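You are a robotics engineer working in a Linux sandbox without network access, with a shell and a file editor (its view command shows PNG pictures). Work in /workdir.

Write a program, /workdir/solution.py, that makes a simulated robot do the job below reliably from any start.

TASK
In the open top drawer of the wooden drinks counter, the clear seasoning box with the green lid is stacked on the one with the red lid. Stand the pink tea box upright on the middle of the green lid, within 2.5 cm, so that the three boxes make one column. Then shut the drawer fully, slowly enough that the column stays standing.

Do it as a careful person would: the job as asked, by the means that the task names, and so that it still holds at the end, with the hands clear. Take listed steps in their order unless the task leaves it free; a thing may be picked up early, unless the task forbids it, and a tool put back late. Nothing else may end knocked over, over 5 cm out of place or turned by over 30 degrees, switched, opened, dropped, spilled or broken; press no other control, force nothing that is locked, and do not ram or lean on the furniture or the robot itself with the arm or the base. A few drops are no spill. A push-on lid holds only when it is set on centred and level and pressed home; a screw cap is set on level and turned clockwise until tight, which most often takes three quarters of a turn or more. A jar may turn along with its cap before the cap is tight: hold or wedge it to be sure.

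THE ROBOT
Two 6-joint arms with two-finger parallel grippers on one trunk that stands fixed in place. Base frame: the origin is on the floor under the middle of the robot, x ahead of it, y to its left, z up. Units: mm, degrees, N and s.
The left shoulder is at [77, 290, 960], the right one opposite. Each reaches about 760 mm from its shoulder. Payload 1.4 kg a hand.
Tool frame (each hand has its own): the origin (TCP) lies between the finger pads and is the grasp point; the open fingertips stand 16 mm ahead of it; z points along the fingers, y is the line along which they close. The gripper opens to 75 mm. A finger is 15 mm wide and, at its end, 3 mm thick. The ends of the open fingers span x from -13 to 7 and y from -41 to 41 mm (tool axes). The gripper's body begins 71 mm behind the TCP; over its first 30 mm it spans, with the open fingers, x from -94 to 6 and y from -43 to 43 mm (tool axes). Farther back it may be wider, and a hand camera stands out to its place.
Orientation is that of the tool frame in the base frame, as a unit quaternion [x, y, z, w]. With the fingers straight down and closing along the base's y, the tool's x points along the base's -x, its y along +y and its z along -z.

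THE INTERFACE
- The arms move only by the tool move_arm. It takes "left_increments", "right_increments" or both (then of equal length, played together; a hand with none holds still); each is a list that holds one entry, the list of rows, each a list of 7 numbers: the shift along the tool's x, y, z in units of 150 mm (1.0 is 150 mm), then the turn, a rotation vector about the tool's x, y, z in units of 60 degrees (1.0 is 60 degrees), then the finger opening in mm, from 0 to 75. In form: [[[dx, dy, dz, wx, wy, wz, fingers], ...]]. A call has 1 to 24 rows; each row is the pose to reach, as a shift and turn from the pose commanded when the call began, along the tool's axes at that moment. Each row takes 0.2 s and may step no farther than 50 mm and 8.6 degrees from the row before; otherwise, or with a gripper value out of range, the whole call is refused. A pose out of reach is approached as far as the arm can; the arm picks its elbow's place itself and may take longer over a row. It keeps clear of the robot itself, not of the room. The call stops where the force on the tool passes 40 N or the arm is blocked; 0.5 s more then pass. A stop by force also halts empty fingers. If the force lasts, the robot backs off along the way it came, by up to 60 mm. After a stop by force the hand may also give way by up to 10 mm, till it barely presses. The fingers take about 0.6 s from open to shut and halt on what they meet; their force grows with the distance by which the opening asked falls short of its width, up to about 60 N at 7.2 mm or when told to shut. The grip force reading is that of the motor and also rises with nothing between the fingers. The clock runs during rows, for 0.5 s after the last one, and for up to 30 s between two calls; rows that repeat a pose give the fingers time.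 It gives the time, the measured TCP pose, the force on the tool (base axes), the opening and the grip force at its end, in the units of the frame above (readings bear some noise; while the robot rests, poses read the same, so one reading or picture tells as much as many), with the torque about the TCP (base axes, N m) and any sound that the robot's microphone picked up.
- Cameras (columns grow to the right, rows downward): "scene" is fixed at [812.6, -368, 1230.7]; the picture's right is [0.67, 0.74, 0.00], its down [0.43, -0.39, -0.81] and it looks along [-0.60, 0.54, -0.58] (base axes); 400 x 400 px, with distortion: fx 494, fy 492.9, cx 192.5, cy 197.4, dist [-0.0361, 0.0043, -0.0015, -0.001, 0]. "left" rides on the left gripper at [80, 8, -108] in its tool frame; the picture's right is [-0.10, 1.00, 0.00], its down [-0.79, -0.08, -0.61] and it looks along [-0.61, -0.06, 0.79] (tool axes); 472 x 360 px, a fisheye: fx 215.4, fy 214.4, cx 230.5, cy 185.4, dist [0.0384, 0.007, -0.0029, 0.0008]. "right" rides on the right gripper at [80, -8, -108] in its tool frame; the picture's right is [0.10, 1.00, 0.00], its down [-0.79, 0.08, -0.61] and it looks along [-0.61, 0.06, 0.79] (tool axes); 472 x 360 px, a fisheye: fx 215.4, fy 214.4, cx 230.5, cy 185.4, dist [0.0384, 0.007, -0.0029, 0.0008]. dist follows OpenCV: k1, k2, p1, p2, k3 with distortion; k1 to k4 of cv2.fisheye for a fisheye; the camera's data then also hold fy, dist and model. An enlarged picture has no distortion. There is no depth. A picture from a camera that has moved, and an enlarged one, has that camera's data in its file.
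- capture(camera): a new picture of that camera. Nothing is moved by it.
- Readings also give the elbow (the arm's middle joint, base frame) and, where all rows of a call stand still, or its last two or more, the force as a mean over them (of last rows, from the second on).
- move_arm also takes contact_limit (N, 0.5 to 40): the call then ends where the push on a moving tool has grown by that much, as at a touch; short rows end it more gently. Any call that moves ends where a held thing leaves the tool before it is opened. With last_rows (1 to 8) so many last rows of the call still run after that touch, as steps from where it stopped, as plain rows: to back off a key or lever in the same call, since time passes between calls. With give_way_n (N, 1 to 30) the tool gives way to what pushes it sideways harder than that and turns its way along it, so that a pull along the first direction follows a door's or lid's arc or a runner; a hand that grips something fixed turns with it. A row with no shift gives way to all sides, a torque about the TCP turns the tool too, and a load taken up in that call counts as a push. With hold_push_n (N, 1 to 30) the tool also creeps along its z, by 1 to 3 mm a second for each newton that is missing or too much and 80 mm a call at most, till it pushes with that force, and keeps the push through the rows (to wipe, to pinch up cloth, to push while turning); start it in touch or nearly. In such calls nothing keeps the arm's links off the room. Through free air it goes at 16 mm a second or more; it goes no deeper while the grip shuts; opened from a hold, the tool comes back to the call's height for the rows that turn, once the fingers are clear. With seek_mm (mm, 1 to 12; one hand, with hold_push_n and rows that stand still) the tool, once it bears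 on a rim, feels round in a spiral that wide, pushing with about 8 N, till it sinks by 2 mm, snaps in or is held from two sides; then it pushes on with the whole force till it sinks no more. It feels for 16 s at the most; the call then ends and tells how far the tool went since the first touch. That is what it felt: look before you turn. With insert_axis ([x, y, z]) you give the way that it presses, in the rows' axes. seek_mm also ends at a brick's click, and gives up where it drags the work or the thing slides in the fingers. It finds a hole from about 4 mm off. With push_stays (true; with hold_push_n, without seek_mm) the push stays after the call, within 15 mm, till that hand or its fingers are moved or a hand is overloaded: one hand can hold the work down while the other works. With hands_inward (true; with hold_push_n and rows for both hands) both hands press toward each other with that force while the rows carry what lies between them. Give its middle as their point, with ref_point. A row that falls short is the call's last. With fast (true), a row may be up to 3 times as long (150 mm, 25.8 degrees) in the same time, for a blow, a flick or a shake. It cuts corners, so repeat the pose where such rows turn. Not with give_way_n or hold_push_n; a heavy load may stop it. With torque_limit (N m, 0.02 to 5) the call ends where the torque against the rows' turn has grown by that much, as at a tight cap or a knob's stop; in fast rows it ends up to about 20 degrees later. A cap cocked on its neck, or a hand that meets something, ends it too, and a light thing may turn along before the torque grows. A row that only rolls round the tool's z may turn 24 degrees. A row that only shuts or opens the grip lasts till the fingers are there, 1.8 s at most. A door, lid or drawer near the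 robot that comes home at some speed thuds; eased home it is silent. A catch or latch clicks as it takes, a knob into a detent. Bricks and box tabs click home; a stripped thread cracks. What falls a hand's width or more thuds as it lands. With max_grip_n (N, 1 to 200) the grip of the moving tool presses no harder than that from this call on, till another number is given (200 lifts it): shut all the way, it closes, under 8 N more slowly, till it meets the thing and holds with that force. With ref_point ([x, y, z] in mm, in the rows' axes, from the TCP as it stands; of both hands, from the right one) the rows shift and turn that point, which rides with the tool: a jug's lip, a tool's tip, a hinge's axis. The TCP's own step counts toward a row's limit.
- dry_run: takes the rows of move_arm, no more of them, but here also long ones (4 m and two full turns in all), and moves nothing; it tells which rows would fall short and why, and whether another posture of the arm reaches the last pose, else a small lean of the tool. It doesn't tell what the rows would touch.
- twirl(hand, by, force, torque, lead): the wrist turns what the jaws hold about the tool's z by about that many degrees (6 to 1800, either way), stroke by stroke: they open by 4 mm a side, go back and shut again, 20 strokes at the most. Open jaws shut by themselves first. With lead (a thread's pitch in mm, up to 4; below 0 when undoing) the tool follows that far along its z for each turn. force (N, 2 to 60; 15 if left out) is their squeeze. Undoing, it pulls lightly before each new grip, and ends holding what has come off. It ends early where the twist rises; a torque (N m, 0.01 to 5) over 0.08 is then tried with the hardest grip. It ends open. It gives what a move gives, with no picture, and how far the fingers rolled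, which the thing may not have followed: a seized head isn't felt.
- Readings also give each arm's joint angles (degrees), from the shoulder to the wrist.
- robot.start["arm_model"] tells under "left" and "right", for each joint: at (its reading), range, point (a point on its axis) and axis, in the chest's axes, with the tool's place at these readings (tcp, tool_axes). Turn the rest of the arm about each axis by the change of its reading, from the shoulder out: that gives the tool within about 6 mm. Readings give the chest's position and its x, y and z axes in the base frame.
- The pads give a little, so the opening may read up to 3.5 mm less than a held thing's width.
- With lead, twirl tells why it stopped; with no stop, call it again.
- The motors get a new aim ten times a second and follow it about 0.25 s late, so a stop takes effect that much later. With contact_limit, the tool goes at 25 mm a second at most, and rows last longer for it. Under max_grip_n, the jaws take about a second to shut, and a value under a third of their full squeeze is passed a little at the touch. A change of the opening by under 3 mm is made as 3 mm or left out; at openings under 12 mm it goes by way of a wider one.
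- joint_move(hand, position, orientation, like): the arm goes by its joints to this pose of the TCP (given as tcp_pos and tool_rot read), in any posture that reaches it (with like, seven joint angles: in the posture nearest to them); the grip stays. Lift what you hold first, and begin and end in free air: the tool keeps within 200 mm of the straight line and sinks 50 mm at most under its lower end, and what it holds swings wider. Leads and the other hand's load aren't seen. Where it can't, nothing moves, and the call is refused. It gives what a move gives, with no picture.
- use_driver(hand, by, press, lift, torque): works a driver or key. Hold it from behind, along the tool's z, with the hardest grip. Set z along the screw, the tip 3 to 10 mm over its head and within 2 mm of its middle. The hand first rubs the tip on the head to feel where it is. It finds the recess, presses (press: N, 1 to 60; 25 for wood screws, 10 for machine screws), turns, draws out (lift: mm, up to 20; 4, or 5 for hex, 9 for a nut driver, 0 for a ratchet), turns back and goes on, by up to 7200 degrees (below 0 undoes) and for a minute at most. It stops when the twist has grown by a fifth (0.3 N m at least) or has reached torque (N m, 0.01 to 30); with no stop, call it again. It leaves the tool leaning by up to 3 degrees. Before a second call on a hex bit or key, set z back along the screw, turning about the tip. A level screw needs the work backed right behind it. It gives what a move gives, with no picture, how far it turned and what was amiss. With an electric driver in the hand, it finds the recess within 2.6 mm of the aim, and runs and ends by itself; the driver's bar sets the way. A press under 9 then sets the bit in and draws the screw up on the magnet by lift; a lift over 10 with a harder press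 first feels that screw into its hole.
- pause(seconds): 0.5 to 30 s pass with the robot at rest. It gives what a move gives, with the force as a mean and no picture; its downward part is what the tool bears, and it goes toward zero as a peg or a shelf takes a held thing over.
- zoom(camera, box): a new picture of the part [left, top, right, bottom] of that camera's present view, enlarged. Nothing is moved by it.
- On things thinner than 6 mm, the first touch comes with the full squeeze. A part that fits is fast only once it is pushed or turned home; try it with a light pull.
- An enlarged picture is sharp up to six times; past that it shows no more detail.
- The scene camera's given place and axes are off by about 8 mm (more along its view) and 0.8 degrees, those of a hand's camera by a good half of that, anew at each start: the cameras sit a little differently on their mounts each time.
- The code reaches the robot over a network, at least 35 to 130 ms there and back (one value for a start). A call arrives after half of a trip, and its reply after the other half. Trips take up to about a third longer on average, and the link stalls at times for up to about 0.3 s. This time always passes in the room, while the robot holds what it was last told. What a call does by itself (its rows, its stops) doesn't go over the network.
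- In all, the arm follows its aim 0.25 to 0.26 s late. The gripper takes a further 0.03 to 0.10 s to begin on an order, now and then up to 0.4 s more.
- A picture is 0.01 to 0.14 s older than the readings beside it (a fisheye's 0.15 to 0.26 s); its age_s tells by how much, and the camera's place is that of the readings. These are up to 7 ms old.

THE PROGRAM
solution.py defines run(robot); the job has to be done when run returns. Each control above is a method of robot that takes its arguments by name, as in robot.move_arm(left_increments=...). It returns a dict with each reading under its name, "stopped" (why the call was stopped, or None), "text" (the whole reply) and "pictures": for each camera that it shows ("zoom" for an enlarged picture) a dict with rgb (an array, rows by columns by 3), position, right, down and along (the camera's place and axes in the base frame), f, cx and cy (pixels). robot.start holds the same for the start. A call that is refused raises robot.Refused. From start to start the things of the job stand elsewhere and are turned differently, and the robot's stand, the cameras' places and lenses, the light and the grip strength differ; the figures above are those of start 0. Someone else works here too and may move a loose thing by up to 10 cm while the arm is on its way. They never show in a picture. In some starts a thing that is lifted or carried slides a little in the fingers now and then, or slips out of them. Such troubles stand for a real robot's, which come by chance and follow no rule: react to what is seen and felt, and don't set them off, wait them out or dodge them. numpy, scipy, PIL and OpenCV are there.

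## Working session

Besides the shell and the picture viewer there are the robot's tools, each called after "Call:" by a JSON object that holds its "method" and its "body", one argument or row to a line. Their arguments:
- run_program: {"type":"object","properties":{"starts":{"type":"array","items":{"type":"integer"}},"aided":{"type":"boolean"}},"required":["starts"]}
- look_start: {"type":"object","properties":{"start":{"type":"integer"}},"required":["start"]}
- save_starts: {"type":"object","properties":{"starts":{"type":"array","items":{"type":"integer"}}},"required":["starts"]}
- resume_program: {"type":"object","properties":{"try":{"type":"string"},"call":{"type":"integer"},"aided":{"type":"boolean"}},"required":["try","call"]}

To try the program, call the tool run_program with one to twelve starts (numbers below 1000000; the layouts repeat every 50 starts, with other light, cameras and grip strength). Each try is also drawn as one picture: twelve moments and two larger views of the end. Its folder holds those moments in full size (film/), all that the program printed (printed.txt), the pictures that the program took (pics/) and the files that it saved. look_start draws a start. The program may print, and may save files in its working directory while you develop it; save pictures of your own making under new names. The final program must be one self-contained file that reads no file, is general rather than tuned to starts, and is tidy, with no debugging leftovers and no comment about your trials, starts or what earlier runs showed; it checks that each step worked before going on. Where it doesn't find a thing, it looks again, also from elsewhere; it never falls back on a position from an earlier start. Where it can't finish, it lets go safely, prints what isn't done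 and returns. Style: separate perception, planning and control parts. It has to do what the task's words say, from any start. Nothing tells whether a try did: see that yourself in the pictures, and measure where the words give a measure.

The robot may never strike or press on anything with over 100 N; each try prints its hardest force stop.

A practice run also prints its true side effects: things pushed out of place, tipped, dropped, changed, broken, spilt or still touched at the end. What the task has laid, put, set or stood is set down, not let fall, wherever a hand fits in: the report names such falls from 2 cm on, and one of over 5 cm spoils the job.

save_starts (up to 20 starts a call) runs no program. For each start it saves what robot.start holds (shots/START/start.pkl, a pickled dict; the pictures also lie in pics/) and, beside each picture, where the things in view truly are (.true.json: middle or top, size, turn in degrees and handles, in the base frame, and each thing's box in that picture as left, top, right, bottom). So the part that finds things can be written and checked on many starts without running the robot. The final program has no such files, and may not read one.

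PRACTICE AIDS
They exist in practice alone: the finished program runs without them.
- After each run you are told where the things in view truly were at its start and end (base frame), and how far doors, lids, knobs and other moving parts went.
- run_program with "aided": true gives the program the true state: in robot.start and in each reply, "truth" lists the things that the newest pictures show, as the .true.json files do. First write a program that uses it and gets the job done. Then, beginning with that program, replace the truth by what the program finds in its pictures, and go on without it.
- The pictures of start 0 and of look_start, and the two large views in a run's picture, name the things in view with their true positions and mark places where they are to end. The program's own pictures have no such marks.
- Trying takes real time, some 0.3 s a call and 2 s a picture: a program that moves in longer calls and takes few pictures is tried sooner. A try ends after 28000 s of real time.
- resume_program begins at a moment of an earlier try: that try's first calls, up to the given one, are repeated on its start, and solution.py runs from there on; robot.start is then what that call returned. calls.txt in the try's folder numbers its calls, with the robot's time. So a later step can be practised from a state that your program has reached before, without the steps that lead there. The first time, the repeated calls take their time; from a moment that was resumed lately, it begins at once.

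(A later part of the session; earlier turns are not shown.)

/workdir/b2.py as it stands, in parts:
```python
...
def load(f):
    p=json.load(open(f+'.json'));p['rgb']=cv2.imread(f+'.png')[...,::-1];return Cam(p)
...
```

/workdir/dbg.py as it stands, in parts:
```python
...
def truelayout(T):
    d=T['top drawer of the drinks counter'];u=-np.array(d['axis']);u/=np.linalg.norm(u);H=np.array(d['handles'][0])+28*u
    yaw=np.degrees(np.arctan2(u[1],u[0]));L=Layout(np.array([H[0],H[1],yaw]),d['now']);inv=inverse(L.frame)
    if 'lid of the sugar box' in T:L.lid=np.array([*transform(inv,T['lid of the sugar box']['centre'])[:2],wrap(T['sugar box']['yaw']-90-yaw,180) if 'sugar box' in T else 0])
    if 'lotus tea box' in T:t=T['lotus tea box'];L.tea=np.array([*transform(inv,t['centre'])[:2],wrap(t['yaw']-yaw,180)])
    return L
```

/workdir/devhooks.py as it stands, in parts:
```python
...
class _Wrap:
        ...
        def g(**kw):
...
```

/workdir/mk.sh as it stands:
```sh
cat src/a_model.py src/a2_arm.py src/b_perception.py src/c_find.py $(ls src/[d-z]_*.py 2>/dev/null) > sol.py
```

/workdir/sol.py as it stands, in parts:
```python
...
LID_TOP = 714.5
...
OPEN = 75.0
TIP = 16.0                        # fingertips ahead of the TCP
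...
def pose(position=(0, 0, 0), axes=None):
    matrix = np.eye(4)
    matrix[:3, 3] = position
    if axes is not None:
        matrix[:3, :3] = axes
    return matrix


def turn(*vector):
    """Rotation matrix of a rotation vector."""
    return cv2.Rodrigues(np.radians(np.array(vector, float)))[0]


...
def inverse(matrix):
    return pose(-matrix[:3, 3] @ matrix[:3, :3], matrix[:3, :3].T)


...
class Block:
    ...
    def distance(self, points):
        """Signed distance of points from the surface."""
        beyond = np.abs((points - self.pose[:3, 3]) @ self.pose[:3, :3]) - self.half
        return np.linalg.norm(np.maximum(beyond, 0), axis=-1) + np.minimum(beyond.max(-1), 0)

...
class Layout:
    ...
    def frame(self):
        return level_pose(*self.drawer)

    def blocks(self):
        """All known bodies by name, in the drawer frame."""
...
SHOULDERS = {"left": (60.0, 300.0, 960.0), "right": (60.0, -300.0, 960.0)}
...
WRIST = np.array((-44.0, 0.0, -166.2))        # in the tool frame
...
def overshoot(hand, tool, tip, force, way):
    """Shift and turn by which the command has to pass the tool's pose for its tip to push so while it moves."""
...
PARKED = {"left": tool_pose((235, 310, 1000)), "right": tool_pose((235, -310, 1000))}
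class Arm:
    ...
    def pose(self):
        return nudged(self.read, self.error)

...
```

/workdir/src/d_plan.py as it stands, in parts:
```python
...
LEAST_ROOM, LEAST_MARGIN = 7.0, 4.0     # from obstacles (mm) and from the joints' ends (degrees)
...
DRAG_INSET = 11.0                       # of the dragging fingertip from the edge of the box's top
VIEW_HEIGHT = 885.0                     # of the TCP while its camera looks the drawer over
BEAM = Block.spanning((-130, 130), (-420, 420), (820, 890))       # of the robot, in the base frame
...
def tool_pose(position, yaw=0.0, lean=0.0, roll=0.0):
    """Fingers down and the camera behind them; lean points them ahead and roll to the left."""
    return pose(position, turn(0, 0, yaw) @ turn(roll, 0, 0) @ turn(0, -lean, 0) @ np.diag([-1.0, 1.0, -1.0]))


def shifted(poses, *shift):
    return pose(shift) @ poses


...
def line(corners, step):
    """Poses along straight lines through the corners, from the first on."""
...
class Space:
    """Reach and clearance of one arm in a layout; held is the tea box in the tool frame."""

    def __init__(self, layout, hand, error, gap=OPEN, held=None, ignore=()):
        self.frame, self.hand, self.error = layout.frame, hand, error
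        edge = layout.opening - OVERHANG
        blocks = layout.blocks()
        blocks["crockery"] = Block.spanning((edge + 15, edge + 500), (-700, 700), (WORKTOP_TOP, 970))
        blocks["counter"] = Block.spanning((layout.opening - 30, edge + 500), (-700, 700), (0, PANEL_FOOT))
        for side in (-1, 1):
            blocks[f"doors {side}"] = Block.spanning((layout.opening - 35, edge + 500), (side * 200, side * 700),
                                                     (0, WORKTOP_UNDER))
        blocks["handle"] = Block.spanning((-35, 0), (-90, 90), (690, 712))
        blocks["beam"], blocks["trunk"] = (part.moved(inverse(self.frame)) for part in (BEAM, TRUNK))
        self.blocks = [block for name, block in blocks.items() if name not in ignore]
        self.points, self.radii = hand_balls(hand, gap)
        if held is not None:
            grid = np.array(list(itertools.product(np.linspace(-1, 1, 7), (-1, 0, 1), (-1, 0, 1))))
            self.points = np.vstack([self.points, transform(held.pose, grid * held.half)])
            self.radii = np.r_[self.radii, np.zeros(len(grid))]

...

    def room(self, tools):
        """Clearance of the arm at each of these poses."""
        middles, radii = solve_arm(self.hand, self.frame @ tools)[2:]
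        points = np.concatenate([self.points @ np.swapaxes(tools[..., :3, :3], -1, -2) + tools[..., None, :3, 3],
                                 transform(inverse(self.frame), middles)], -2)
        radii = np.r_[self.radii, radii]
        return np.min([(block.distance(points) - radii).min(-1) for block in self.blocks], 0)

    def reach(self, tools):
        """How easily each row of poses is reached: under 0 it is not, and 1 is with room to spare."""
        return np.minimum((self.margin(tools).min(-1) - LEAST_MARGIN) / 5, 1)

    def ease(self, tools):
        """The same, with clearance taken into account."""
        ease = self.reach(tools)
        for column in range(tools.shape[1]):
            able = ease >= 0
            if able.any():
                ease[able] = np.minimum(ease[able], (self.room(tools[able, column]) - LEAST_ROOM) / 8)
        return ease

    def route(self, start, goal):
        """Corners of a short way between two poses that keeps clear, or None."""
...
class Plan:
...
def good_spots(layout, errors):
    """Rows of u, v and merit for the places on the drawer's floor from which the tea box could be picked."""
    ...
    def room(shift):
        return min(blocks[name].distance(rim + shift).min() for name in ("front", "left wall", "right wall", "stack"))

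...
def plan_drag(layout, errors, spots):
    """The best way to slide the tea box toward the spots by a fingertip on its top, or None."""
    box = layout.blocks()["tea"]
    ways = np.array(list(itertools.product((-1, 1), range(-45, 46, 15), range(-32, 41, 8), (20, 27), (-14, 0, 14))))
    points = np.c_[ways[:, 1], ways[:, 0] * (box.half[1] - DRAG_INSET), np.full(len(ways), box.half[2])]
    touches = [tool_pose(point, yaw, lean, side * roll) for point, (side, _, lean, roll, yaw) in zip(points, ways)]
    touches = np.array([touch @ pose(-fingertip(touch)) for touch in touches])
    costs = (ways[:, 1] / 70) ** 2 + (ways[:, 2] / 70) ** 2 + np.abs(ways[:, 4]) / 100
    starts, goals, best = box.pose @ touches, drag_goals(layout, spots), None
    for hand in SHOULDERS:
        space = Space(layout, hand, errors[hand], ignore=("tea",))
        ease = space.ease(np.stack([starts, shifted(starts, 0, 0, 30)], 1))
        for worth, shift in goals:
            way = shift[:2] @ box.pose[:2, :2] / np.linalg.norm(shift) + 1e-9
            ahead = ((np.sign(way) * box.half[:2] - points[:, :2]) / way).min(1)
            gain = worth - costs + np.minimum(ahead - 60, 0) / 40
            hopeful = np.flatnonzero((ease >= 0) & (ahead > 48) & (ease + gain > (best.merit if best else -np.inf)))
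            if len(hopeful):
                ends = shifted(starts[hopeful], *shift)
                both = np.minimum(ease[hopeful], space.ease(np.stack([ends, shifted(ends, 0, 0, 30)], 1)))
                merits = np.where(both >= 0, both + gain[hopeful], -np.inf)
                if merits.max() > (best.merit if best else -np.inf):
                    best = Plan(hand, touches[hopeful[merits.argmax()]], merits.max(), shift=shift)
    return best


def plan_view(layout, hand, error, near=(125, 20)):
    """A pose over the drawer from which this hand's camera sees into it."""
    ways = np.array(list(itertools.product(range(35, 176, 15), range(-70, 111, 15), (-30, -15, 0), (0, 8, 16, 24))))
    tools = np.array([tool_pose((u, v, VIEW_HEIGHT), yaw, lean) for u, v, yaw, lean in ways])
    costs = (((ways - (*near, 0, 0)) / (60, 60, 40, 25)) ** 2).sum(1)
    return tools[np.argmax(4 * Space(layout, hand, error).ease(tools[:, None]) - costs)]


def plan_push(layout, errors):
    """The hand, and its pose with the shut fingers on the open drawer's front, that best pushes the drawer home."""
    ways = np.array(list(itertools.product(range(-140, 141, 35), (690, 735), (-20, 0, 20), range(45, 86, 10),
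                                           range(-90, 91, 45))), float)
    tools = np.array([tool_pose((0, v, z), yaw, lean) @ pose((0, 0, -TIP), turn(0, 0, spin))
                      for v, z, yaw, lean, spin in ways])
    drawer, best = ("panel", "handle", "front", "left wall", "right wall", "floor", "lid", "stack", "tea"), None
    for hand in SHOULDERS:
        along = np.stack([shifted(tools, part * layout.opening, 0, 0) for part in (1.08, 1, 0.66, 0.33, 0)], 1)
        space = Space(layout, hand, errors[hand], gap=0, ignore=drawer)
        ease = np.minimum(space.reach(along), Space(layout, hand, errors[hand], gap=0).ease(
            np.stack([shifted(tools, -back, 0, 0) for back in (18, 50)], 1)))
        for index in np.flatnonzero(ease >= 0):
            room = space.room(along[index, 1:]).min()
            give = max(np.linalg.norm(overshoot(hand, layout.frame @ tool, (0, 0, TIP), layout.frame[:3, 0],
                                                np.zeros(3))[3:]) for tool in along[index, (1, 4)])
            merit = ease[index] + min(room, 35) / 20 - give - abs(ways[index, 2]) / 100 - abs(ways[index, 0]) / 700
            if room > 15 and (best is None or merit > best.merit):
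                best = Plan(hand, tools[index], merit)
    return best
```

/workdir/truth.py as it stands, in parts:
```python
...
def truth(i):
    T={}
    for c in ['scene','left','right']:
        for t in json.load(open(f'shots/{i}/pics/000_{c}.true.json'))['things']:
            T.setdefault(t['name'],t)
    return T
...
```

```bash
cd /workdir && cat devhooks.py exp1.py p2.py dbg.py truth.py mont.py
```

```text
# ---- dev hooks ----
import pickle as _pk, time as _time
np.set_printoptions(suppress=True, precision=1, linewidth=200)
_LOG=[]
class _Wrap:
    def __init__(s,r): s._r=r; s.start=r.start; s.Refused=r.Refused; _LOG.append(('start',{},r.start)); s.n=0
    def __getattr__(s,k):
        f=getattr(s._r,k)
        def g(**kw):
            r=f(**kw); s.n+=1; _LOG.append((k,kw,r))
            if k=='move_arm':
                for h in('left','right'):
                    if h+'_increments' in kw:
                        rows=kw[h+'_increments'][0]
                        print('   #%d t%.1f %s rows %d d %s'%(s.n,r['t'],h,len(rows),np.array(rows[-1][:3])*150),'at',r[h+'_tcp_pos'],'F',r[h+'_wrist_force'],'gap',r[h+'_finger_gap'],r[h+'_grasp_force'],{a:b for a,b in kw.items() if 'incr' not in a} or '',r['stopped'] or '',
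                              [l for l in r['text'].split('\n') if not l.startswith(('t:','left_','right_','chest','left joints','right joints','truth'))and l] or '')
            return r
        return g
def _draw(view,blocks,s=2):
    im=cv2.resize(np.ascontiguousarray(view.rgb[...,::-1]),None,fx=s,fy=s,interpolation=cv2.INTER_CUBIC)
    o=Outline(view,blocks)
    if o.points:
        off=o.search(3)
        for p,f in zip(o.pixels,off):
            cv2.circle(im,tuple(((p+.5)*s).astype(int).tolist()),1,(255,255,0) if abs(f)<2 else (0,0,255),-1)
    return im
def _truth(name='lotus tea box'):
    for k,kw,r in _LOG[::-1]:
        t=r.get('truth')
        if t:
            for x in (t['things'] if isinstance(t,dict) else t):
                if x['name']==name: return x

def look(arm,layout,tag=''):
    pic=arm.robot.capture(camera=arm.hand)['pictures'][arm.hand]
    view=View(pic);view.mask_hand(arm.mount,arm.gap)
    read=view.pose@inverse(arm.given_mount)
    cam=nudged(read,arm.error)@arm.mount
    if arm.doubt>20: cam=aim_camera(view,cam,layout,7)
    c0=cam
    cam,L,fit=refine(view,cam,layout,(15,2) if arm.doubt>20 else (4,1))
    if fit.denies('tea') or tag=='moved':
        cam,L,fit=refine(view,c0,replace(layout,tea=None),(4,1));L=with_tea(view,cam,L);cam,L,fit=refine(view,cam,L,(4,1),thing_spread=4)
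    arm.error=difference(cam@inverse(arm.mount),read);arm.doubt=3
    t=_truth()
    print('look',tag,'#',arm.robot.n,'err',arm.error,'drift',difference(read,arm.read)[:3],'lid',L.lid,'tea',L.tea,'true',t and (transform(inverse(TF),t['centre']),round(t['yaw']-L.drawer[2]),t['tilt']),{k[:5]:round(float(fit.support(k)),2) for k in fit.due})
    cv2.imwrite('o_%03d.png'%arm.robot.n,_draw(view,seen_from(cam,L)))
    return L
def go(arm,L,goal_fn,ignore=()):
    for k in range(8):
        goal=goal_fn(L);here=inverse(L.frame)@arm.pose
        d=difference(goal,here);print('to go',d)
        if np.abs(d[:3]).max()<3 and arm.doubt<5:return L
        sp=Space(L,arm.hand,arm.error,ignore=ignore);way=sp.route(here,goal)
        poses=line(way,10);room=sp.room(poses);s=np.arange(len(poses))*10
        bad=np.flatnonzero((room<arm.doubt+0.08*s)&(s>40));n=bad[0] if len(bad) else len(poses)
        print('route',[w[:3,3] for w in way],'minroom',room.min(),'n',n,len(poses))
        arm.follow(L.frame@poses[1:n][::-1][::3][::-1],150,keep_lag=stride(d)<25);print('lag',arm.lag)
        L=look(arm,L)
    return L
def run(robot):
    global TF
    robot=_Wrap(robot)
    try:
        d=_truth('top drawer of the drinks counter');u=-np.array(d['axis']);u/=np.linalg.norm(u);H=np.array(d['handles'][0])+27.4*u
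        TF=level_pose(H[0],H[1],np.degrees(np.arctan2(u[1],u[0])))
        arms={h:Arm(robot,h) for h in SHOULDERS}
        for h in('right','left'):arms[h].follow([PARKED[h]],200)
        v=View(robot.capture(camera='scene')['pictures']['scene']);cam,L,f=find_drawer(v,v.pose,(6,.6))
        L=with_tea(v,cam,L);cam,L,f=refine(v,cam,L,(2,.2),(3,3,1),5,4);print(L)
        E={h:a.error for h,a in arms.items()}
        plan=plan_drag(L,E,good_spots(L,E));print(plan)
        arm=arms[plan.hand];up=lambda z:(lambda L:shifted(L.blocks()['tea'].pose@plan.tool,0,0,z))
        tea0=L.tea
        L=go(arm,L,up(70))
        if np.abs(L.tea-tea0).max()>15: print('MOVED');return
        L=go(arm,L,up(30))
        if np.abs(L.tea-tea0).max()>15: print('MOVED');return
        L=go(arm,L,up(12))
        t0=up(0)(L)
        arm.follow([L.frame@shifted(t0,0,0,0)],30,keep_lag=True)
        print('touch',difference(inverse(L.frame)@arm.pose,t0),'lag',arm.lag)
        for z in range(3):
            arm.play(np.array([shifted(arm.command,0,0,-8)]*3))
            print('z',z,difference(inverse(L.frame)@arm.pose,t0),'lag',arm.lag)
        L=look(arm,L,'pressed');print(difference(inverse(L.frame)@arm.pose,up(0)(L)))
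        way=L.frame[:3,:3]@plan.shift;way/=np.linalg.norm(way)
        for k in range(7):
            arm.play(np.array([*line([arm.command,shifted(arm.command,*(way*14))],4)[1:],shifted(arm.command,*(way*14))]))
            print('lag',arm.lag,'hand',difference(inverse(L.frame)@arm.pose,t0))
            L=look(arm,L,'moved');print('slip',difference(inverse(L.frame)@arm.pose,up(0)(L)))
            if np.linalg.norm(difference(inverse(L.frame)@arm.pose,t0)[:2])>np.linalg.norm(plan.shift)-5:break
        robot.capture(camera='scene')
        arm.follow([arm.pose,shifted(arm.pose,0,0,35)],60);L=look(arm,L,'moved')
    finally:_pk.dump(_LOG,open('log.pkl','wb'))
from dbg import *
import time
E={h:np.zeros(6) for h in SHOULDERS};SP={}
def desc(o):
    g=o.tool;return '%s m%4.1f z %s x %s p %s'%(o.hand[0],o.merit,g[:3,2]*10,g[:3,0]*10,g[:3,3])
for i in range(30):
    L=truelayout(truth(i));k=tuple(L.drawer.round());print(i,L.drawer,L.tea)
    if k not in SP:
        SP[k]=good_spots(L,E);t0=time.time();o=plan_push(L,E);print('      PUSH',desc(o) if o else None,round(time.time()-t0,1),[overshoot(o.hand,L.frame@shifted(o.tool,d,0,0),(0,0,16),10*L.frame[:3,0],np.zeros(3)) for d in(0,300)] if o else '')
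        for h in SHOULDERS:t=plan_view(L,h,E[h]);print('      view',h,t[:3,3],t[:3,2]*10,t[:3,0]*10)
    for n in range(4):
        t0=time.time();o=plan_pick(L,E)
        if o and (o.merit>SP[k][:,2].max()-0.8):print('      PICK',desc(o));break
        d=plan_drag(L,E,SP[k]);print('      DRAG',(desc(d),L.tea+d.shift) if d else None,round(time.time()-t0,1),'(pick %s)'%(o and round(o.merit,1)))
        if not d:break
        L=replace(L,tea=L.tea+d.shift)
from sol import *
import sol
from truth import *
from mont import mont
np.set_printoptions(suppress=True,precision=1,linewidth=170)
def toolpose(r,h): return pose(r[h+'_tcp_pos'],Rotation.from_quat(r[h+'_tool_rot']).as_matrix())
def draw(view,blocks,s=2):
    im=cv2.resize(np.ascontiguousarray(view.rgb[...,::-1]),None,fx=s,fy=s,interpolation=cv2.INTER_CUBIC)
    o=Outline(view,blocks)
    if o.points:
        off=o.search(3)
        for p,f in zip(o.pixels,off):
            cv2.circle(im,tuple(((p+.5)*s).astype(int).tolist()),1,(255,255,0) if abs(f)<2 else (0,0,255),-1)
    return im
def truelayout(T):
    d=T['top drawer of the drinks counter'];u=-np.array(d['axis']);u/=np.linalg.norm(u);H=np.array(d['handles'][0])+28*u
    yaw=np.degrees(np.arctan2(u[1],u[0]));L=Layout(np.array([H[0],H[1],yaw]),d['now']);inv=inverse(L.frame)
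    if 'lid of the sugar box' in T:L.lid=np.array([*transform(inv,T['lid of the sugar box']['centre'])[:2],wrap(T['sugar box']['yaw']-90-yaw,180) if 'sugar box' in T else 0])
    if 'lotus tea box' in T:t=T['lotus tea box'];L.tea=np.array([*transform(inv,t['centre'])[:2],wrap(t['yaw']-yaw,180)])
    return L
import json,numpy as np,pickle
def truth(i):
    T={}
    for c in ['scene','left','right']:
        for t in json.load(open(f'shots/{i}/pics/000_{c}.true.json'))['things']:
            T.setdefault(t['name'],t)
    return T
def start(i): return pickle.load(open(f'shots/{i}/start.pkl','rb'))
import sys,cv2,numpy as np
def mont(files,out,cols=4,scale=1.0,labels=None):
    ims=[cv2.imread(f) if isinstance(f,str) else f for f in files]
    ims=[cv2.resize(i,None,fx=scale,fy=scale,interpolation=cv2.INTER_CUBIC) for i in ims]
    h=max(i.shape[0] for i in ims);w=max(i.shape[1] for i in ims)
    rows=(len(ims)+cols-1)//cols
    M=np.zeros((rows*h,cols*w,3),np.uint8)
    for k,i in enumerate(ims):
        r,c=divmod(k,cols);M[r*h:r*h+i.shape[0],c*w:c*w+i.shape[1]]=i
        if labels: cv2.putText(M,str(labels[k]),(c*w+4,r*h+16),0,0.55,(0,255,255),2)
    cv2.imwrite(out,M)
```

View /workdir/start0/pics/000_scene.png

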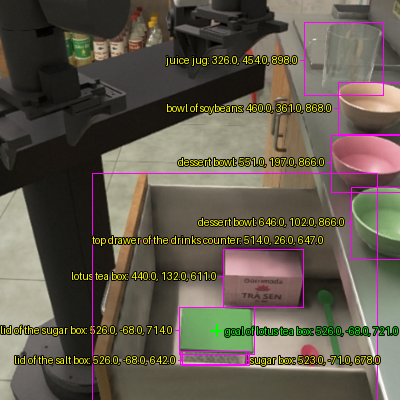

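```bash
cd /workdir && ls runs && time python p2.py 2>&1 | cut -c1-220
```

```text
003_start0
004_start25
005_start2
006_start0
006_start6
006_start9
007_start0
007_start22
007_start25
0 [ 380.8 -107.2   45. ] [211.  127.3   0. ]
      PUSH r m 1.8 z [ 9.1  0.  -4.2] x [-0. 10. -0.] p [-14.5 -70.  741.8] 0.5 [array([23.3,  6.5, 21.7,  0.4, -7. ,  0.4]), array([19.6, 18.7, 47.6,  3.6, -8. , -0.6])]
      view left [125.  35. 885.] [ 1.4  0.  -9.9] [-9.9  0.  -1.4]
      view right [110.  20. 885.] [ 1.4  0.  -9.9] [-9.9  0.  -1.4]
      DRAG ('r m 1.4 z [ 5.3  2.9 -8. ] x [-8.5  1.8 -5. ] p [ -2.5 -19.6  40.9]', array([195.,  84.,   0.])) 0.4 (pick None)
      PICK r m 0.8 z [ 4.5  0.  -8.9] x [-8.9  0.  -4.5] p [ 0.   0.  11.5]
1 [380.8 -37.2  45. ] [158.   71.4   0. ]
      PUSH None 0.4 
      view left [125.  20. 885.] [  0.   0. -10.] [-10.   0.   0.]
      view right [ 95.  20. 885.] [ 2.8  0.  -9.6] [-9.6  0.  -2.8]
      PICK r m-0.3 z [ 5.   0.  -8.7] x [-8.7  0.  -5. ] p [24.   0.  11.5]
2 [ 380.8 -107.2   45. ] [103.5 135.8   0. ]
      DRAG ('l m-1.2 z [ 0.   3.4 -9.4] x [-10.   0.   0.] p [ 30.  -19.2  39.7]', array([116. , 114.1,   0. ])) 0.5 (pick None)
      DRAG ('l m-0.4 z [-0.8  3.3 -9.4] x [-9.7 -2.4  0. ] p [  9.8 -18.   39.7]', array([140.2, 107.6,   0. ])) 0.5 (pick None)
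      DRAG ('r m 0.7 z [ 3.2  4.  -8.6] x [-9.2 -0.9 -3.8] p [ 24.9 -18.5  41.1]', array([152.7,  86. ,   0. ])) 0.5 (pick None)
      PICK r m 0.6 z [ 3.1  0.  -9.5] x [-9.5  0.  -3.1] p [16.   0.  11.5]
3 [ 380.8 -107.2   45. ] [ 85.1 120.2   0. ]
      DRAG None 0.5 (pick None)
4 [380.8 -37.2  45. ] [225.1 111.7   0. ]
      DRAG ('l m 0.6 z [ 5.3  2.9 -8. ] x [-8.5  1.8 -5. ] p [-17.5 -19.6  40.9]', array([210.,  84.,   0.])) 0.4 (pick None)
      PICK r m 0.1 z [ 5.4  0.  -8.4] x [-8.4  0.  -5.4] p [-24.    0.   11.5]
5 [ 380.8 -107.2   45. ] [92.2 53.7  0. ]
      DRAG ('l m-0.8 z [-3.5 -2.5 -9. ] x [-9.1  3.2  2.6] p [-7.3 19.  40.9]', array([117.2,  53.7,   0. ])) 0.6 (pick None)
      DRAG ('l m 0.1 z [-0.8 -3.3 -9.4] x [-9.7  2.4  0. ] p [ 9.8 18.  39.7]', array([142.2,  53.7,   0. ])) 0.5 (pick None)
      PICK r m 0.1 z [ 3.1  0.  -9.5] x [-9.5  0.  -3.1] p [24.   0.  11.5]
6 [380.8 -37.2  45. ] [129.  125.9   0. ]
      DRAG ('l m-0.0 z [ 1.4  3.4 -9.3] x [-9.9  0.5 -1.3] p [ 19.7 -19.5  40.5]', array([165.,  84.,   0.])) 0.5 (pick None)
      PICK r m-0.2 z [ 5.   0.  -8.7] x [-8.7  0.  -5. ] p [16.   0.  11.5]
7 [344.8  -1.2  45. ] [170.  103.2   0. ]
      PUSH None 0.3 
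      view left [125.  20. 885.] [  0.   0. -10.] [-10.   0.   0.]
      view right [ 95.  20. 885.] [ 2.8  0.  -9.6] [-9.6  0.  -2.8]
      DRAG ('l m 1.9 z [ 1.4  3.4 -9.3] x [-9.9  0.5 -1.3] p [  4.7 -19.5  40.5]', array([150.,  84.,   0.])) 0.8 (pick None)
      PICK l m 1.0 z [  0.   0. -10.] x [10. -0.  0.] p [ 0.   0.  11.5]
8 [344.8  -1.2  45. ] [173.5 106.8   0. ]
      DRAG ('l m 1.8 z [ 1.4  3.4 -9.3] x [-9.9  0.5 -1.3] p [  4.7 -19.5  40.5]', array([150.,  84.,   0.])) 0.8 (pick None)
      PICK l m 1.0 z [  0.   0. -10.] x [10. -0.  0.] p [ 0.   0.  11.5]
9 [ 380.8 -107.2   45. ] [218.8 132.2   0. ]
      DRAG ('r m 0.9 z [ 5.3  2.9 -8. ] x [-8.5  1.8 -5. ] p [ -2.5 -19.6  40.9]', array([195.,  84.,   0.])) 0.4 (pick None)
      PICK r m 0.8 z [ 4.5  0.  -8.9] x [-8.9  0.  -4.5] p [ 0.   0.  11.5]
10 [ 450.8 -107.2   45. ] [173.5  41.7   0. ]
      PUSH None 0.4 
      view left [125.  80. 885.] [ 2.7 -0.7 -9.6] [-9.3  2.5 -2.8]
      view right [ 80.  20. 885.] [ 2.8  0.  -9.6] [-9.6  0.  -2.8]
      DRAG ('l m 0.1 z [ 3.2 -4.  -8.6] x [-9.2  0.9 -3.8] p [-5.1 18.5 41.1]', array([213.5,  41.7,   0. ])) 0.4 (pick None)
      PICK r m-0.2 z [ 5.9  0.  -8.1] x [-8.1  0.  -5.9] p [-24.    0.   11.5]
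11 [ 450.8 -107.2   45. ] [177.1 110.3   0. ]
      DRAG ('r m 0.2 z [ 6.9  1.  -7.2] x [-6.9  4.  -6. ] p [ 15.3 -17.1  40.4]', array([195.,  84.,   0.])) 0.3 (pick None)
      PICK r m 0.0 z [ 5.   0.  -8.7] x [-8.7  0.  -5. ] p [-16.    0.   11.5]
12 [344.8 -72.2  45. ] [177.8  70.    0. ]
      PUSH r m 1.0 z [ 8.2  0.  -5.7] x [-0. 10. -0.] p [-13.1 -70.  744.2] 0.3 [array([35.9, 11.8, 31.8,  2.8, -9.7,  0.3]), array([29.1, 23. , 55.9,  5.9, -9.8, -0.9])]
      view left [125.  20. 885.] [  0.   0. -10.] [-10.   0.   0.]
      view right [110.  20. 885.] [ 1.4  0.  -9.9] [-9.9  0.  -1.4]
      PICK r m 0.9 z [ 3.6  0.  -9.3] x [-9.3  0.  -3.6] p [ 0.   0.  11.5]
13 [380.8 -37.2  45. ] [195.4  73.5   0. ]
      PICK r m 0.1 z [ 5.   0.  -8.7] x [-8.7  0.  -5. ] p [-16.    0.   11.5]
14 [ 380.8 -107.2   45. ] [185.5 113.1   0. ]
      DRAG ('r m 1.4 z [ 4.1  3.1 -8.6] x [-9.1  1.4 -3.8] p [ -0.1 -19.7  41.1]', array([180.,  84.,   0.])) 0.4 (pick None)
      PICK r m 0.9 z [ 3.6  0.  -9.3] x [-9.3  0.  -3.6] p [ 0.   0.  11.5]
15 [344.8  -1.2  45. ] [203.2  70.    0. ]
      PICK l m 0.9 z [ 3.1  0.  -9.5] x [-9.5  0.  -3.1] p [ 0.   0.  11.5]
16 [ 380.8 -107.2   45. ] [202.5 110.3   0. ]
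      DRAG ('r m 1.4 z [ 5.3  2.9 -8. ] x [-8.5  1.8 -5. ] p [ 12.5 -19.6  40.9]', array([180.,  84.,   0.])) 0.4 (pick None)
      PICK r m 0.9 z [ 3.6  0.  -9.3] x [-9.3  0.  -3.6] p [ 0.   0.  11.5]
17 [393. -45.  -0.] [202. 126.   0.]
      PUSH r m 0.5 z [ 7.1  0.  -7.1] x [ -0. -10.  -0.] p [ -11.3 -140.   701.3] 0.7 [array([ 44.1,  21.8,  32.8,   5.2, -10.8,  -0.8]), array([ 51.2,   6.8,  60.5,   3.1, -13.4,   0.5])]
      view left [110.  35. 885.] [ 3.9 -1.1 -9.1] [-8.8  2.4 -4.1]
      view right [ 95.  20. 885.] [ 2.8  0.  -9.6] [-9.6  0.  -2.8]
      DRAG ('r m 0.3 z [ 6.4  2.6 -7.2] x [-7.7  2.2 -6. ] p [ -4.9 -19.5  40.4]', array([225.,  84.,   0.])) 0.2 (pick None)
      PICK l m-0.1 z [ 6.7  0.  -7.4] x [-7.4  0.  -6.7] p [-32.    0.   11.5]
18 [ 450.8 -107.2   45. ] [160.1  21.2   0. ]
      DRAG ('l m-0.2 z [ 1.9 -3.9 -9. ] x [-9.6  1.4 -2.6] p [-2.8 17.9 40.9]', array([194.7,  41.2,   0. ])) 0.7 (pick None)
      PICK r m-0.4 z [ 5.4  0.  -8.4] x [-8.4  0.  -5.4] p [-16.    0.   11.5]
19 [ 380.8 -107.2   45. ] [217.4  68.6   0. ]
      PICK r m 0.6 z [ 4.5  0.  -8.9] x [-8.9  0.  -4.5] p [-16.    0.   11.5]
20 [380.8 -37.2  45. ] [160.1  79.2   0. ]
      PICK r m-0.3 z [ 5.   0.  -8.7] x [-8.7  0.  -5. ] p [16.   0.  11.5]
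21 [ 380.8 -107.2   45. ] [95.  38.2  0. ]
      DRAG ('l m-0.4 z [-3.5 -2.5 -9. ] x [-9.1  3.2  2.6] p [-7.3 19.  40.9]', array([116.7,  50.7,   0. ])) 0.7 (pick None)
      DRAG ('l m 0.3 z [-0.8 -3.3 -9.4] x [-9.7  2.4  0. ] p [ 9.8 18.  39.7]', array([141.7,  50.7,   0. ])) 0.6 (pick None)
      PICK r m 0.1 z [ 3.6  0.  -9.3] x [-9.3  0.  -3.6] p [32.   0.  11.5]
22 [344.8 -72.2  45. ] [174.2   4.2   0. ]
      DRAG ('l m 1.3 z [ 0.  -3.4 -9.4] x [-10.   0.   0.] p [-15.   19.2  39.7]', array([165.,  48.,   0.])) 0.6 (pick None)
      PICK r m 0.8 z [ 3.1  0.  -9.5] x [-9.5  0.  -3.1] p [ 8.   0.  11.5]
23 [ 380.8 -107.2   45. ] [101.4  16.3   0. ]
      DRAG ('l m-0.1 z [-0.8 -3.3 -9.4] x [-9.7  2.4  0. ] p [24.8 18.  39.7]', array([119.1,  33.9,   0. ])) 0.7 (pick None)
      DRAG ('l m 0.6 z [ 0.5 -3.6 -9.3] x [-9.7  1.9 -1.3] p [29.5 17.1 40.5]', array([140.7,  46.4,   0. ])) 0.7 (pick None)
      DRAG ('l m 1.4 z [ 0.5 -3.6 -9.3] x [-9.7  1.9 -1.3] p [-0.5 17.1 40.5]', array([165.,  48.,   0.])) 0.4 (pick 0.0)
      PICK r m 0.8 z [ 3.1  0.  -9.5] x [-9.5  0.  -3.1] p [ 8.   0.  11.5]
24 [ 380.8 -107.2   45. ] [139.6  95.5   0. ]
      DRAG ('r m 0.7 z [ 3.2  4.  -8.6] x [-9.2 -0.9 -3.8] p [ 24.9 -18.5  41.1]', array([150.,  84.,   0.])) 0.5 (pick -0.2)
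      PICK r m 0.4 z [ 3.6  0.  -9.3] x [-9.3  0.  -3.6] p [24.   0.  11.5]
25 [343.   5.  -0.] [182. 118.   0.]
      PUSH None 0.6 
      view left [110.  20. 885.] [ 1.4  0.  -9.9] [-9.9  0.  -1.4]
      view right [110.   5. 885.] [ 2.8  0.  -9.6] [-9.6  0.  -2.8]
      DRAG ('l m 1.4 z [ 5.3  2.9 -8. ] x [-8.5  1.8 -5. ] p [ 12.5 -19.6  40.9]', array([195.,  84.,   0.])) 0.4 (pick None)
      PICK l m 0.8 z [ 4.1  0.  -9.1] x [-9.1  0.  -4.1] p [ 0.   0.  11.5]
26 [415.8 -72.2  45. ] [117.   40.3   0. ]
      PUSH None 0.4 
      view left [110.  50. 885.] [  0.   0. -10.] [-10.   0.   0.]
      view right [ 95.  20. 885.] [ 2.8  0.  -9.6] [-9.6  0.  -2.8]
      DRAG ('l m-1.1 z [ 0.3 -4.7 -8.8] x [-9.8  1.8 -1.2] p [14.5 17.2 35.5]', array([142. ,  40.3,   0. ])) 0.6 (pick None)
      DRAG ('l m 0.4 z [ 0.5 -3.6 -9.3] x [-9.7  1.9 -1.3] p [-0.5 17.1 40.5]', array([165.,  48.,   0.])) 0.6 (pick -1.0)
      PICK r m-0.2 z [ 5.   0.  -8.7] x [-8.7  0.  -5. ] p [16.   0.  11.5]
27 [415.8 -72.2  45. ] [107.1  27.6   0. ]
      DRAG ('l m-1.1 z [ 0.3 -4.7 -8.8] x [-9.8  1.8 -1.2] p [29.5 17.2 35.5]', array([131.2,  34. ,   0. ])) 0.7 (pick None)
      DRAG ('l m-0.1 z [ 0.5 -3.6 -9.3] x [-9.7  1.9 -1.3] p [14.5 17.1 40.5]', array([150.,  48.,   0.])) 0.6 (pick None)
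      PICK r m-0.8 z [ 5.   0.  -8.7] x [-8.7  0.  -5. ] p [32.   0.  11.5]
28 [415.8 -72.2  45. ] [165.   61.5   0. ]
      PICK r m-0.1 z [ 4.5  0.  -8.9] x [-8.9  0.  -4.5] p [ 8.   0.  11.5]
29 [ 380.8 -107.2   45. ] [194.7  87.    0. ]
      PICK r m 0.8 z [ 4.5  0.  -8.9] x [-8.9  0.  -4.5] p [ 0.   0.  11.5]
real	0m51.663s
user	0m50.277s
sys	0m0.655s
```

```bash
cd /workdir && python - <<'EOF'
import re
s=open('src/d_plan.py').read()
i=s.index('def plan_push')
s=s[:i]+'''def plan_push(layout, errors):
    """The hand, and its poses with the shut fingertips on the drawer's front when open and when shut; or None."""
    aims = np.array(list(itertools.product(range(-45, 46, 15), range(10, 91, 10))), float)
    drawer, best = ("panel", "handle", "front", "left wall", "right wall", "floor", "lid", "stack", "tea"), None
    for hand in SHOULDERS:
        before = Space(layout, hand, errors[hand], gap=0)
        behind = Space(layout, hand, errors[hand], gap=0, ignore=drawer, least_room=20)
        for v, z, spin in itertools.product(range(-135, 136, 45), (660, 745), (0, -90, 90, 180)):
            tools = np.array([tool_pose((0, v, z), *aim) @ pose((0, 0, -TIP), turn(0, 0, spin)) for aim in aims])
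            lever = np.linalg.norm((tools[:, :3, :3] @ ((0, 0, TIP) - WRIST))[:, 1:], axis=1)
            firsts = before.ease(np.stack([shifted(tools, -back, 0, 0) for back in (16, STAND_OFF)], 1))
            lasts = np.minimum(behind.ease(shifted(tools, layout.opening, 0, 0)[:, None]),
                               behind.reach(shifted(tools, layout.opening + 20, 0, 0)[:, None]))
            lasts[before.room(shifted(tools, -16, 0, 0), ("panel", "handle")) < LEAST_ROOM] = -1
            firsts, lasts = (np.where(ease >= 0, ease - lever / 80, -np.inf) for ease in (firsts, lasts))
            merits = firsts[:, None] + lasts - np.linalg.norm(aims[:, None] - aims, axis=-1) / 100 - abs(v) / 500
            first, last = np.unravel_index(merits.argmax(), merits.shape)
            if merits[first, last] > (best[0] if best else -np.inf):
                ends = [tools[first], shifted(tools[last], layout.opening, 0, 0)]
                if behind.ease(line(ends, 40)[None])[0] >= 0:
                    best = (merits[first, last], hand, ends)
    return best and best[1:]
'''
s=s.replace('''VIEW_HEIGHT = 885.0 ''','''STAND_OFF = 40.0                        # of the fingertips from the drawer's front before they push
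VIEW_HEIGHT = 885.0 ''')
s=s.replace('''gap=OPEN, held=None, ignore=()):
        self.frame, self.hand, self.error = layout.frame, hand, error''','''gap=OPEN, held=None, ignore=(), least_room=LEAST_ROOM):
        self.frame, self.hand, self.error, self.least_room = layout.frame, hand, error, least_room''')
s=s.replace('''self.blocks = [block for name, block in blocks.items() if name not in ignore]''','''self.blocks = {name: block for name, block in blocks.items() if name not in ignore}''')
s=s.replace('''    def room(self, tools):
        """Clearance of the arm at each of these poses."""''','''    def room(self, tools, names=None):
        """Clearance of the arm, from all bodies or from the named ones, at each of these poses."""''')
s=s.replace('''np.min([(block.distance(points) - radii).min(-1) for block in self.blocks], 0)''','''np.min([(self.blocks[name].distance(points) - radii).min(-1) for name in names or self.blocks], 0)''')
s=s.replace("(self.room(tools[able, column]) - LEAST_ROOM) / 8","(self.room(tools[able, column]) - self.least_room) / 8")
s=s.replace("Space(layout, hand, error).ease(tools[:, None]) - costs","Space(layout, hand, error, least_room=35).ease(tools[:, None]) - costs")
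s=s.replace("range(-45, 46, 15), range(-32, 41, 8), (20, 27), (-14, 0, 14))))","range(-52, 53, 13), range(-32, 41, 8), (20, 27), (-14, 0, 14))))")
open('src/d_plan.py','w').write(s)
EOF
sh mk.sh; cat > p3.py <<'EOF'
from dbg import *
import time
E={h:np.zeros(6) for h in SHOULDERS};SP={}
def d(g):return 'z %s x %s p %s'%(g[:3,2]*10,g[:3,0]*10,g[:3,3])
for i in range(30):
    L=truelayout(truth(i));k=tuple(L.drawer.round())
    if k in SP:continue
    SP[k]=1;L=replace(L,tea=np.r_[L.lid[:2],0],tea_foot=LID_TOP);t0=time.time();o=plan_push(L,E);print(i,L.drawer,round(time.time()-t0,1))
    if o:
        h,e=o
        for t in e: print('    ',h,d(t),overshoot(h,L.frame@t,(0,0,16),10*L.frame[:3,0],np.zeros(3)))
        sp=Space(L,h,E[h],gap=0);goal=shifted(e[0],-STAND_OFF,0,0)
        for s in (inverse(L.frame)@PARKED[h],plan_view(L,h,E[h])):
            w=sp.route(s,goal);print('        route',w and [x[:3,3] for x in w],w and sp.room(line(w,10)).min())
L=truelayout(truth(3));S=good_spots(L,E);o=plan_drag(L,E,S);print(o and (o.hand,d(o.tool),o.shift,o.merit))
EOF
python p3.py; python - <<'EOF'
import pickle
L=pickle.load(open('/workdir/runs/007_start0/log.pkl','rb'))
for k,kw,r in L[1:3]: print(k,list(r.keys()),list(r.get('pictures',{}).keys()))
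EOF
```

```text
0 [ 380.8 -107.2   45. ] 1.6
     right z [ 9.4  0.  -3.4] x [-0. 10. -0.] p [ -15.  -135.   750.5] [16.5  7.6 16.  -0.7 -5.   0.8]
     right z [ 9.7 -2.6 -0. ] x [ 2.6  9.7 -0. ] p [ 284.5 -130.9  745. ] [-0.4 21.1 24.6  0.9 -2.5  1.9]
        route [array([-246.5,  -40.3, 1000. ]), array([ -55. , -135. ,  750.5])] 38.80292949836017
        route [array([110.,  20., 885.]), array([-32.5, -17.5, 847.7]), array([ -55. , -135. ,  750.5])] 26.666655609270347
1 [380.8 -37.2  45. ] 1.6
     right z [ 8.7  0.  -5. ] x [-0. 10. -0.] p [-13.9 -45.  753. ] [33.5 13.5 36.2  3.6 -9.4 -0.7]
     right z [ 9.5 -2.5 -1.7] x [ 2.6  9.7 -0. ] p [284.8 -40.9 747.8] [ 5.8 14.5 40.6  3.7 -4.3  0.8]
        route [array([-296. ,  -89.8, 1000. ]), array([-53.9, -45. , 753. ])] 30.719670110953256
        route [array([ 95.,  20., 885.]), array([-39.4, -12.5, 849. ]), array([-53.9, -45. , 753. ])] 30.272309363342686
7 [344.8  -1.2  45. ] 1.6
     right z [ 8.7  0.  -5. ] x [-0. 10. -0.] p [-13.9 -90.  753. ] [33.8 13.8 36.7  3.8 -9.4 -0.8]
     right z [ 9.5 -2.5 -1.7] x [ 2.6  9.7 -0. ] p [284.8 -85.9 747.8] [ 6.  14.2 40.7  3.8 -4.3  0.8]
        route [array([-296. , -140.7, 1000. ]), array([-53.9, -90. , 753. ])] 30.719670110953256
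        route [array([ 95.,  20., 885.]), array([-39.4,   5. , 849. ]), array([-53.9, -90. , 753. ])] 30.272309363342686
10 [ 450.8 -107.2   45. ] 1.4
     right z [ 8.7  0.  -5. ] x [-0. 10. -0.] p [-13.9  45.  753. ] [33.  13.1 35.5  3.3 -9.3 -0.6]
     right z [ 9.5 -2.5 -1.7] x [ 2.6  9.7 -0. ] p [284.8  49.1 747.8] [ 5.4 15.  40.4  3.6 -4.3  0.9]
        route [array([-296. ,    9.2, 1000. ]), array([-53.9,  45. , 753. ])] 30.719670110953256
        route [array([ 80.,  20., 885.]), array([-46.9,  32.5, 819. ]), array([-53.9,  45. , 753. ])] 30.322381484259243
12 [344.8 -72.2  45. ] 1.5
     right z [ 8.7  0.  -5. ] x [-0. 10. -0.] p [-13.9 -90.  753. ] [29.1  8.4 26.9  1.5 -8.4  0.3]
     right z [ 9.7 -2.6 -0. ] x [ 2.6  9.7 -0. ] p [284.5 -85.9 745. ] [ 3.1 15.1 26.2  1.5 -2.6  1.2]
        route [array([-245.8,  -90.5, 1000. ]), array([-53.9, -90. , 753. ])] 30.719670110953256
        route [array([110.,  20., 885.]), array([-31.9,   5. , 849. ]), array([-53.9, -90. , 753. ])] 26.534760454406037
17 [393. -45.  -0.] 1.8
     right z [ 7.7  0.  -6.4] x [ -0. -10.  -0.] p [-12.3 -45.  755.3] [29.  12.3 26.2  4.4 -7.2 -2.1]
     right z [ 9.7  2.6 -0. ] x [ 2.6 -9.7 -0. ] p [284.5 -49.1 745. ] [ 14.9 -12.6  24.2   1.2  -2.5  -1.8]
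        route [array([-158., -265., 1000.]), array([-52.3, -45. , 755.3])] 13.576077014548837
        route [array([ 95.,  20., 885.]), array([-38.6, -12.5, 850.1]), array([-52.3, -45. , 755.3])] 13.576077014548886
25 [343.   5.  -0.] 1.7
     left z [ 6.4  0.  -7.7] x [-0. 10. -0.] p [-10.3 135.  757.3] [ 36.8 -19.2  26.9  -4.4  -9.5   1.7]
     left z [ 9.5 -2.5 -1.7] x [ 2.6  9.7 -0. ] p [284.8 139.1 747.8] [18.4  6.4 34.4 -1.6 -5.4  1.4]
        route [array([-108.,  305., 1000.]), array([-50.3, 135. , 757.3])] 15.2378725158486
        route [array([110.,  20., 885.]), array([-30.1,  37.5, 851.1]), array([-50.3, 135. , 757.3])] 15.237872515848593
26 [415.8 -72.2  45. ] 1.5
     right z [ 8.7  0.  -5. ] x [-0. 10. -0.] p [-13.9   0.  753. ] [33.2 13.3 35.9  3.5 -9.3 -0.6]
     right z [ 9.5 -2.5 -1.7] x [ 2.6  9.7 -0. ] p [284.8   4.1 747.8] [ 5.6 14.8 40.5  3.7 -4.3  0.8]
        route [array([-296. ,  -40.3, 1000. ]), array([-53.9,   0. , 753. ])] 30.719670110953256
        route [array([ 95.,  20., 885.]), array([-39.4,  10. , 849. ]), array([-53.9,   0. , 753. ])] 30.272309363342686
('left', 'z [-2.8  3.3 -9. ] x [-9.6 -0.9  2.6] p [ 10.7 -19.7  40.9]', array([25.,  0.,  0.]), np.float64(-1.7832553281805816))
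move_arm ['stopped', 'text', 't', 'left_tcp_pos', 'left_tool_rot', 'left_wrist_force', 'left_ft_torque', 'left_finger_gap', 'left_grasp_force', 'left_joint angles', 'left_elbow', 'right_tcp_pos', 'right_tool_rot', 'right_wrist_force', 'right_ft_torque', 'right_finger_gap', 'right_grasp_force', 'right_joint angles', 'right_elbow', "right joints allow a turn about the tool's z of", 'chest position', 'chest axes', 'truth', 'pictures'] []
move_arm ['stopped', 'text', 't', 'left_tcp_pos', 'left_tool_rot', 'left_wrist_force', 'left_ft_torque', 'left_finger_gap', 'left_grasp_force', 'left_joint angles', 'left_elbow', 'right_tcp_pos', 'right_tool_rot', 'right_wrist_force', 'right_ft_torque', 'right_finger_gap', 'right_grasp_force', 'right_joint angles', 'right_elbow', "left joints allow a turn about the tool's z of", 'chest position', 'chest axes', 'truth', 'pictures'] []
```

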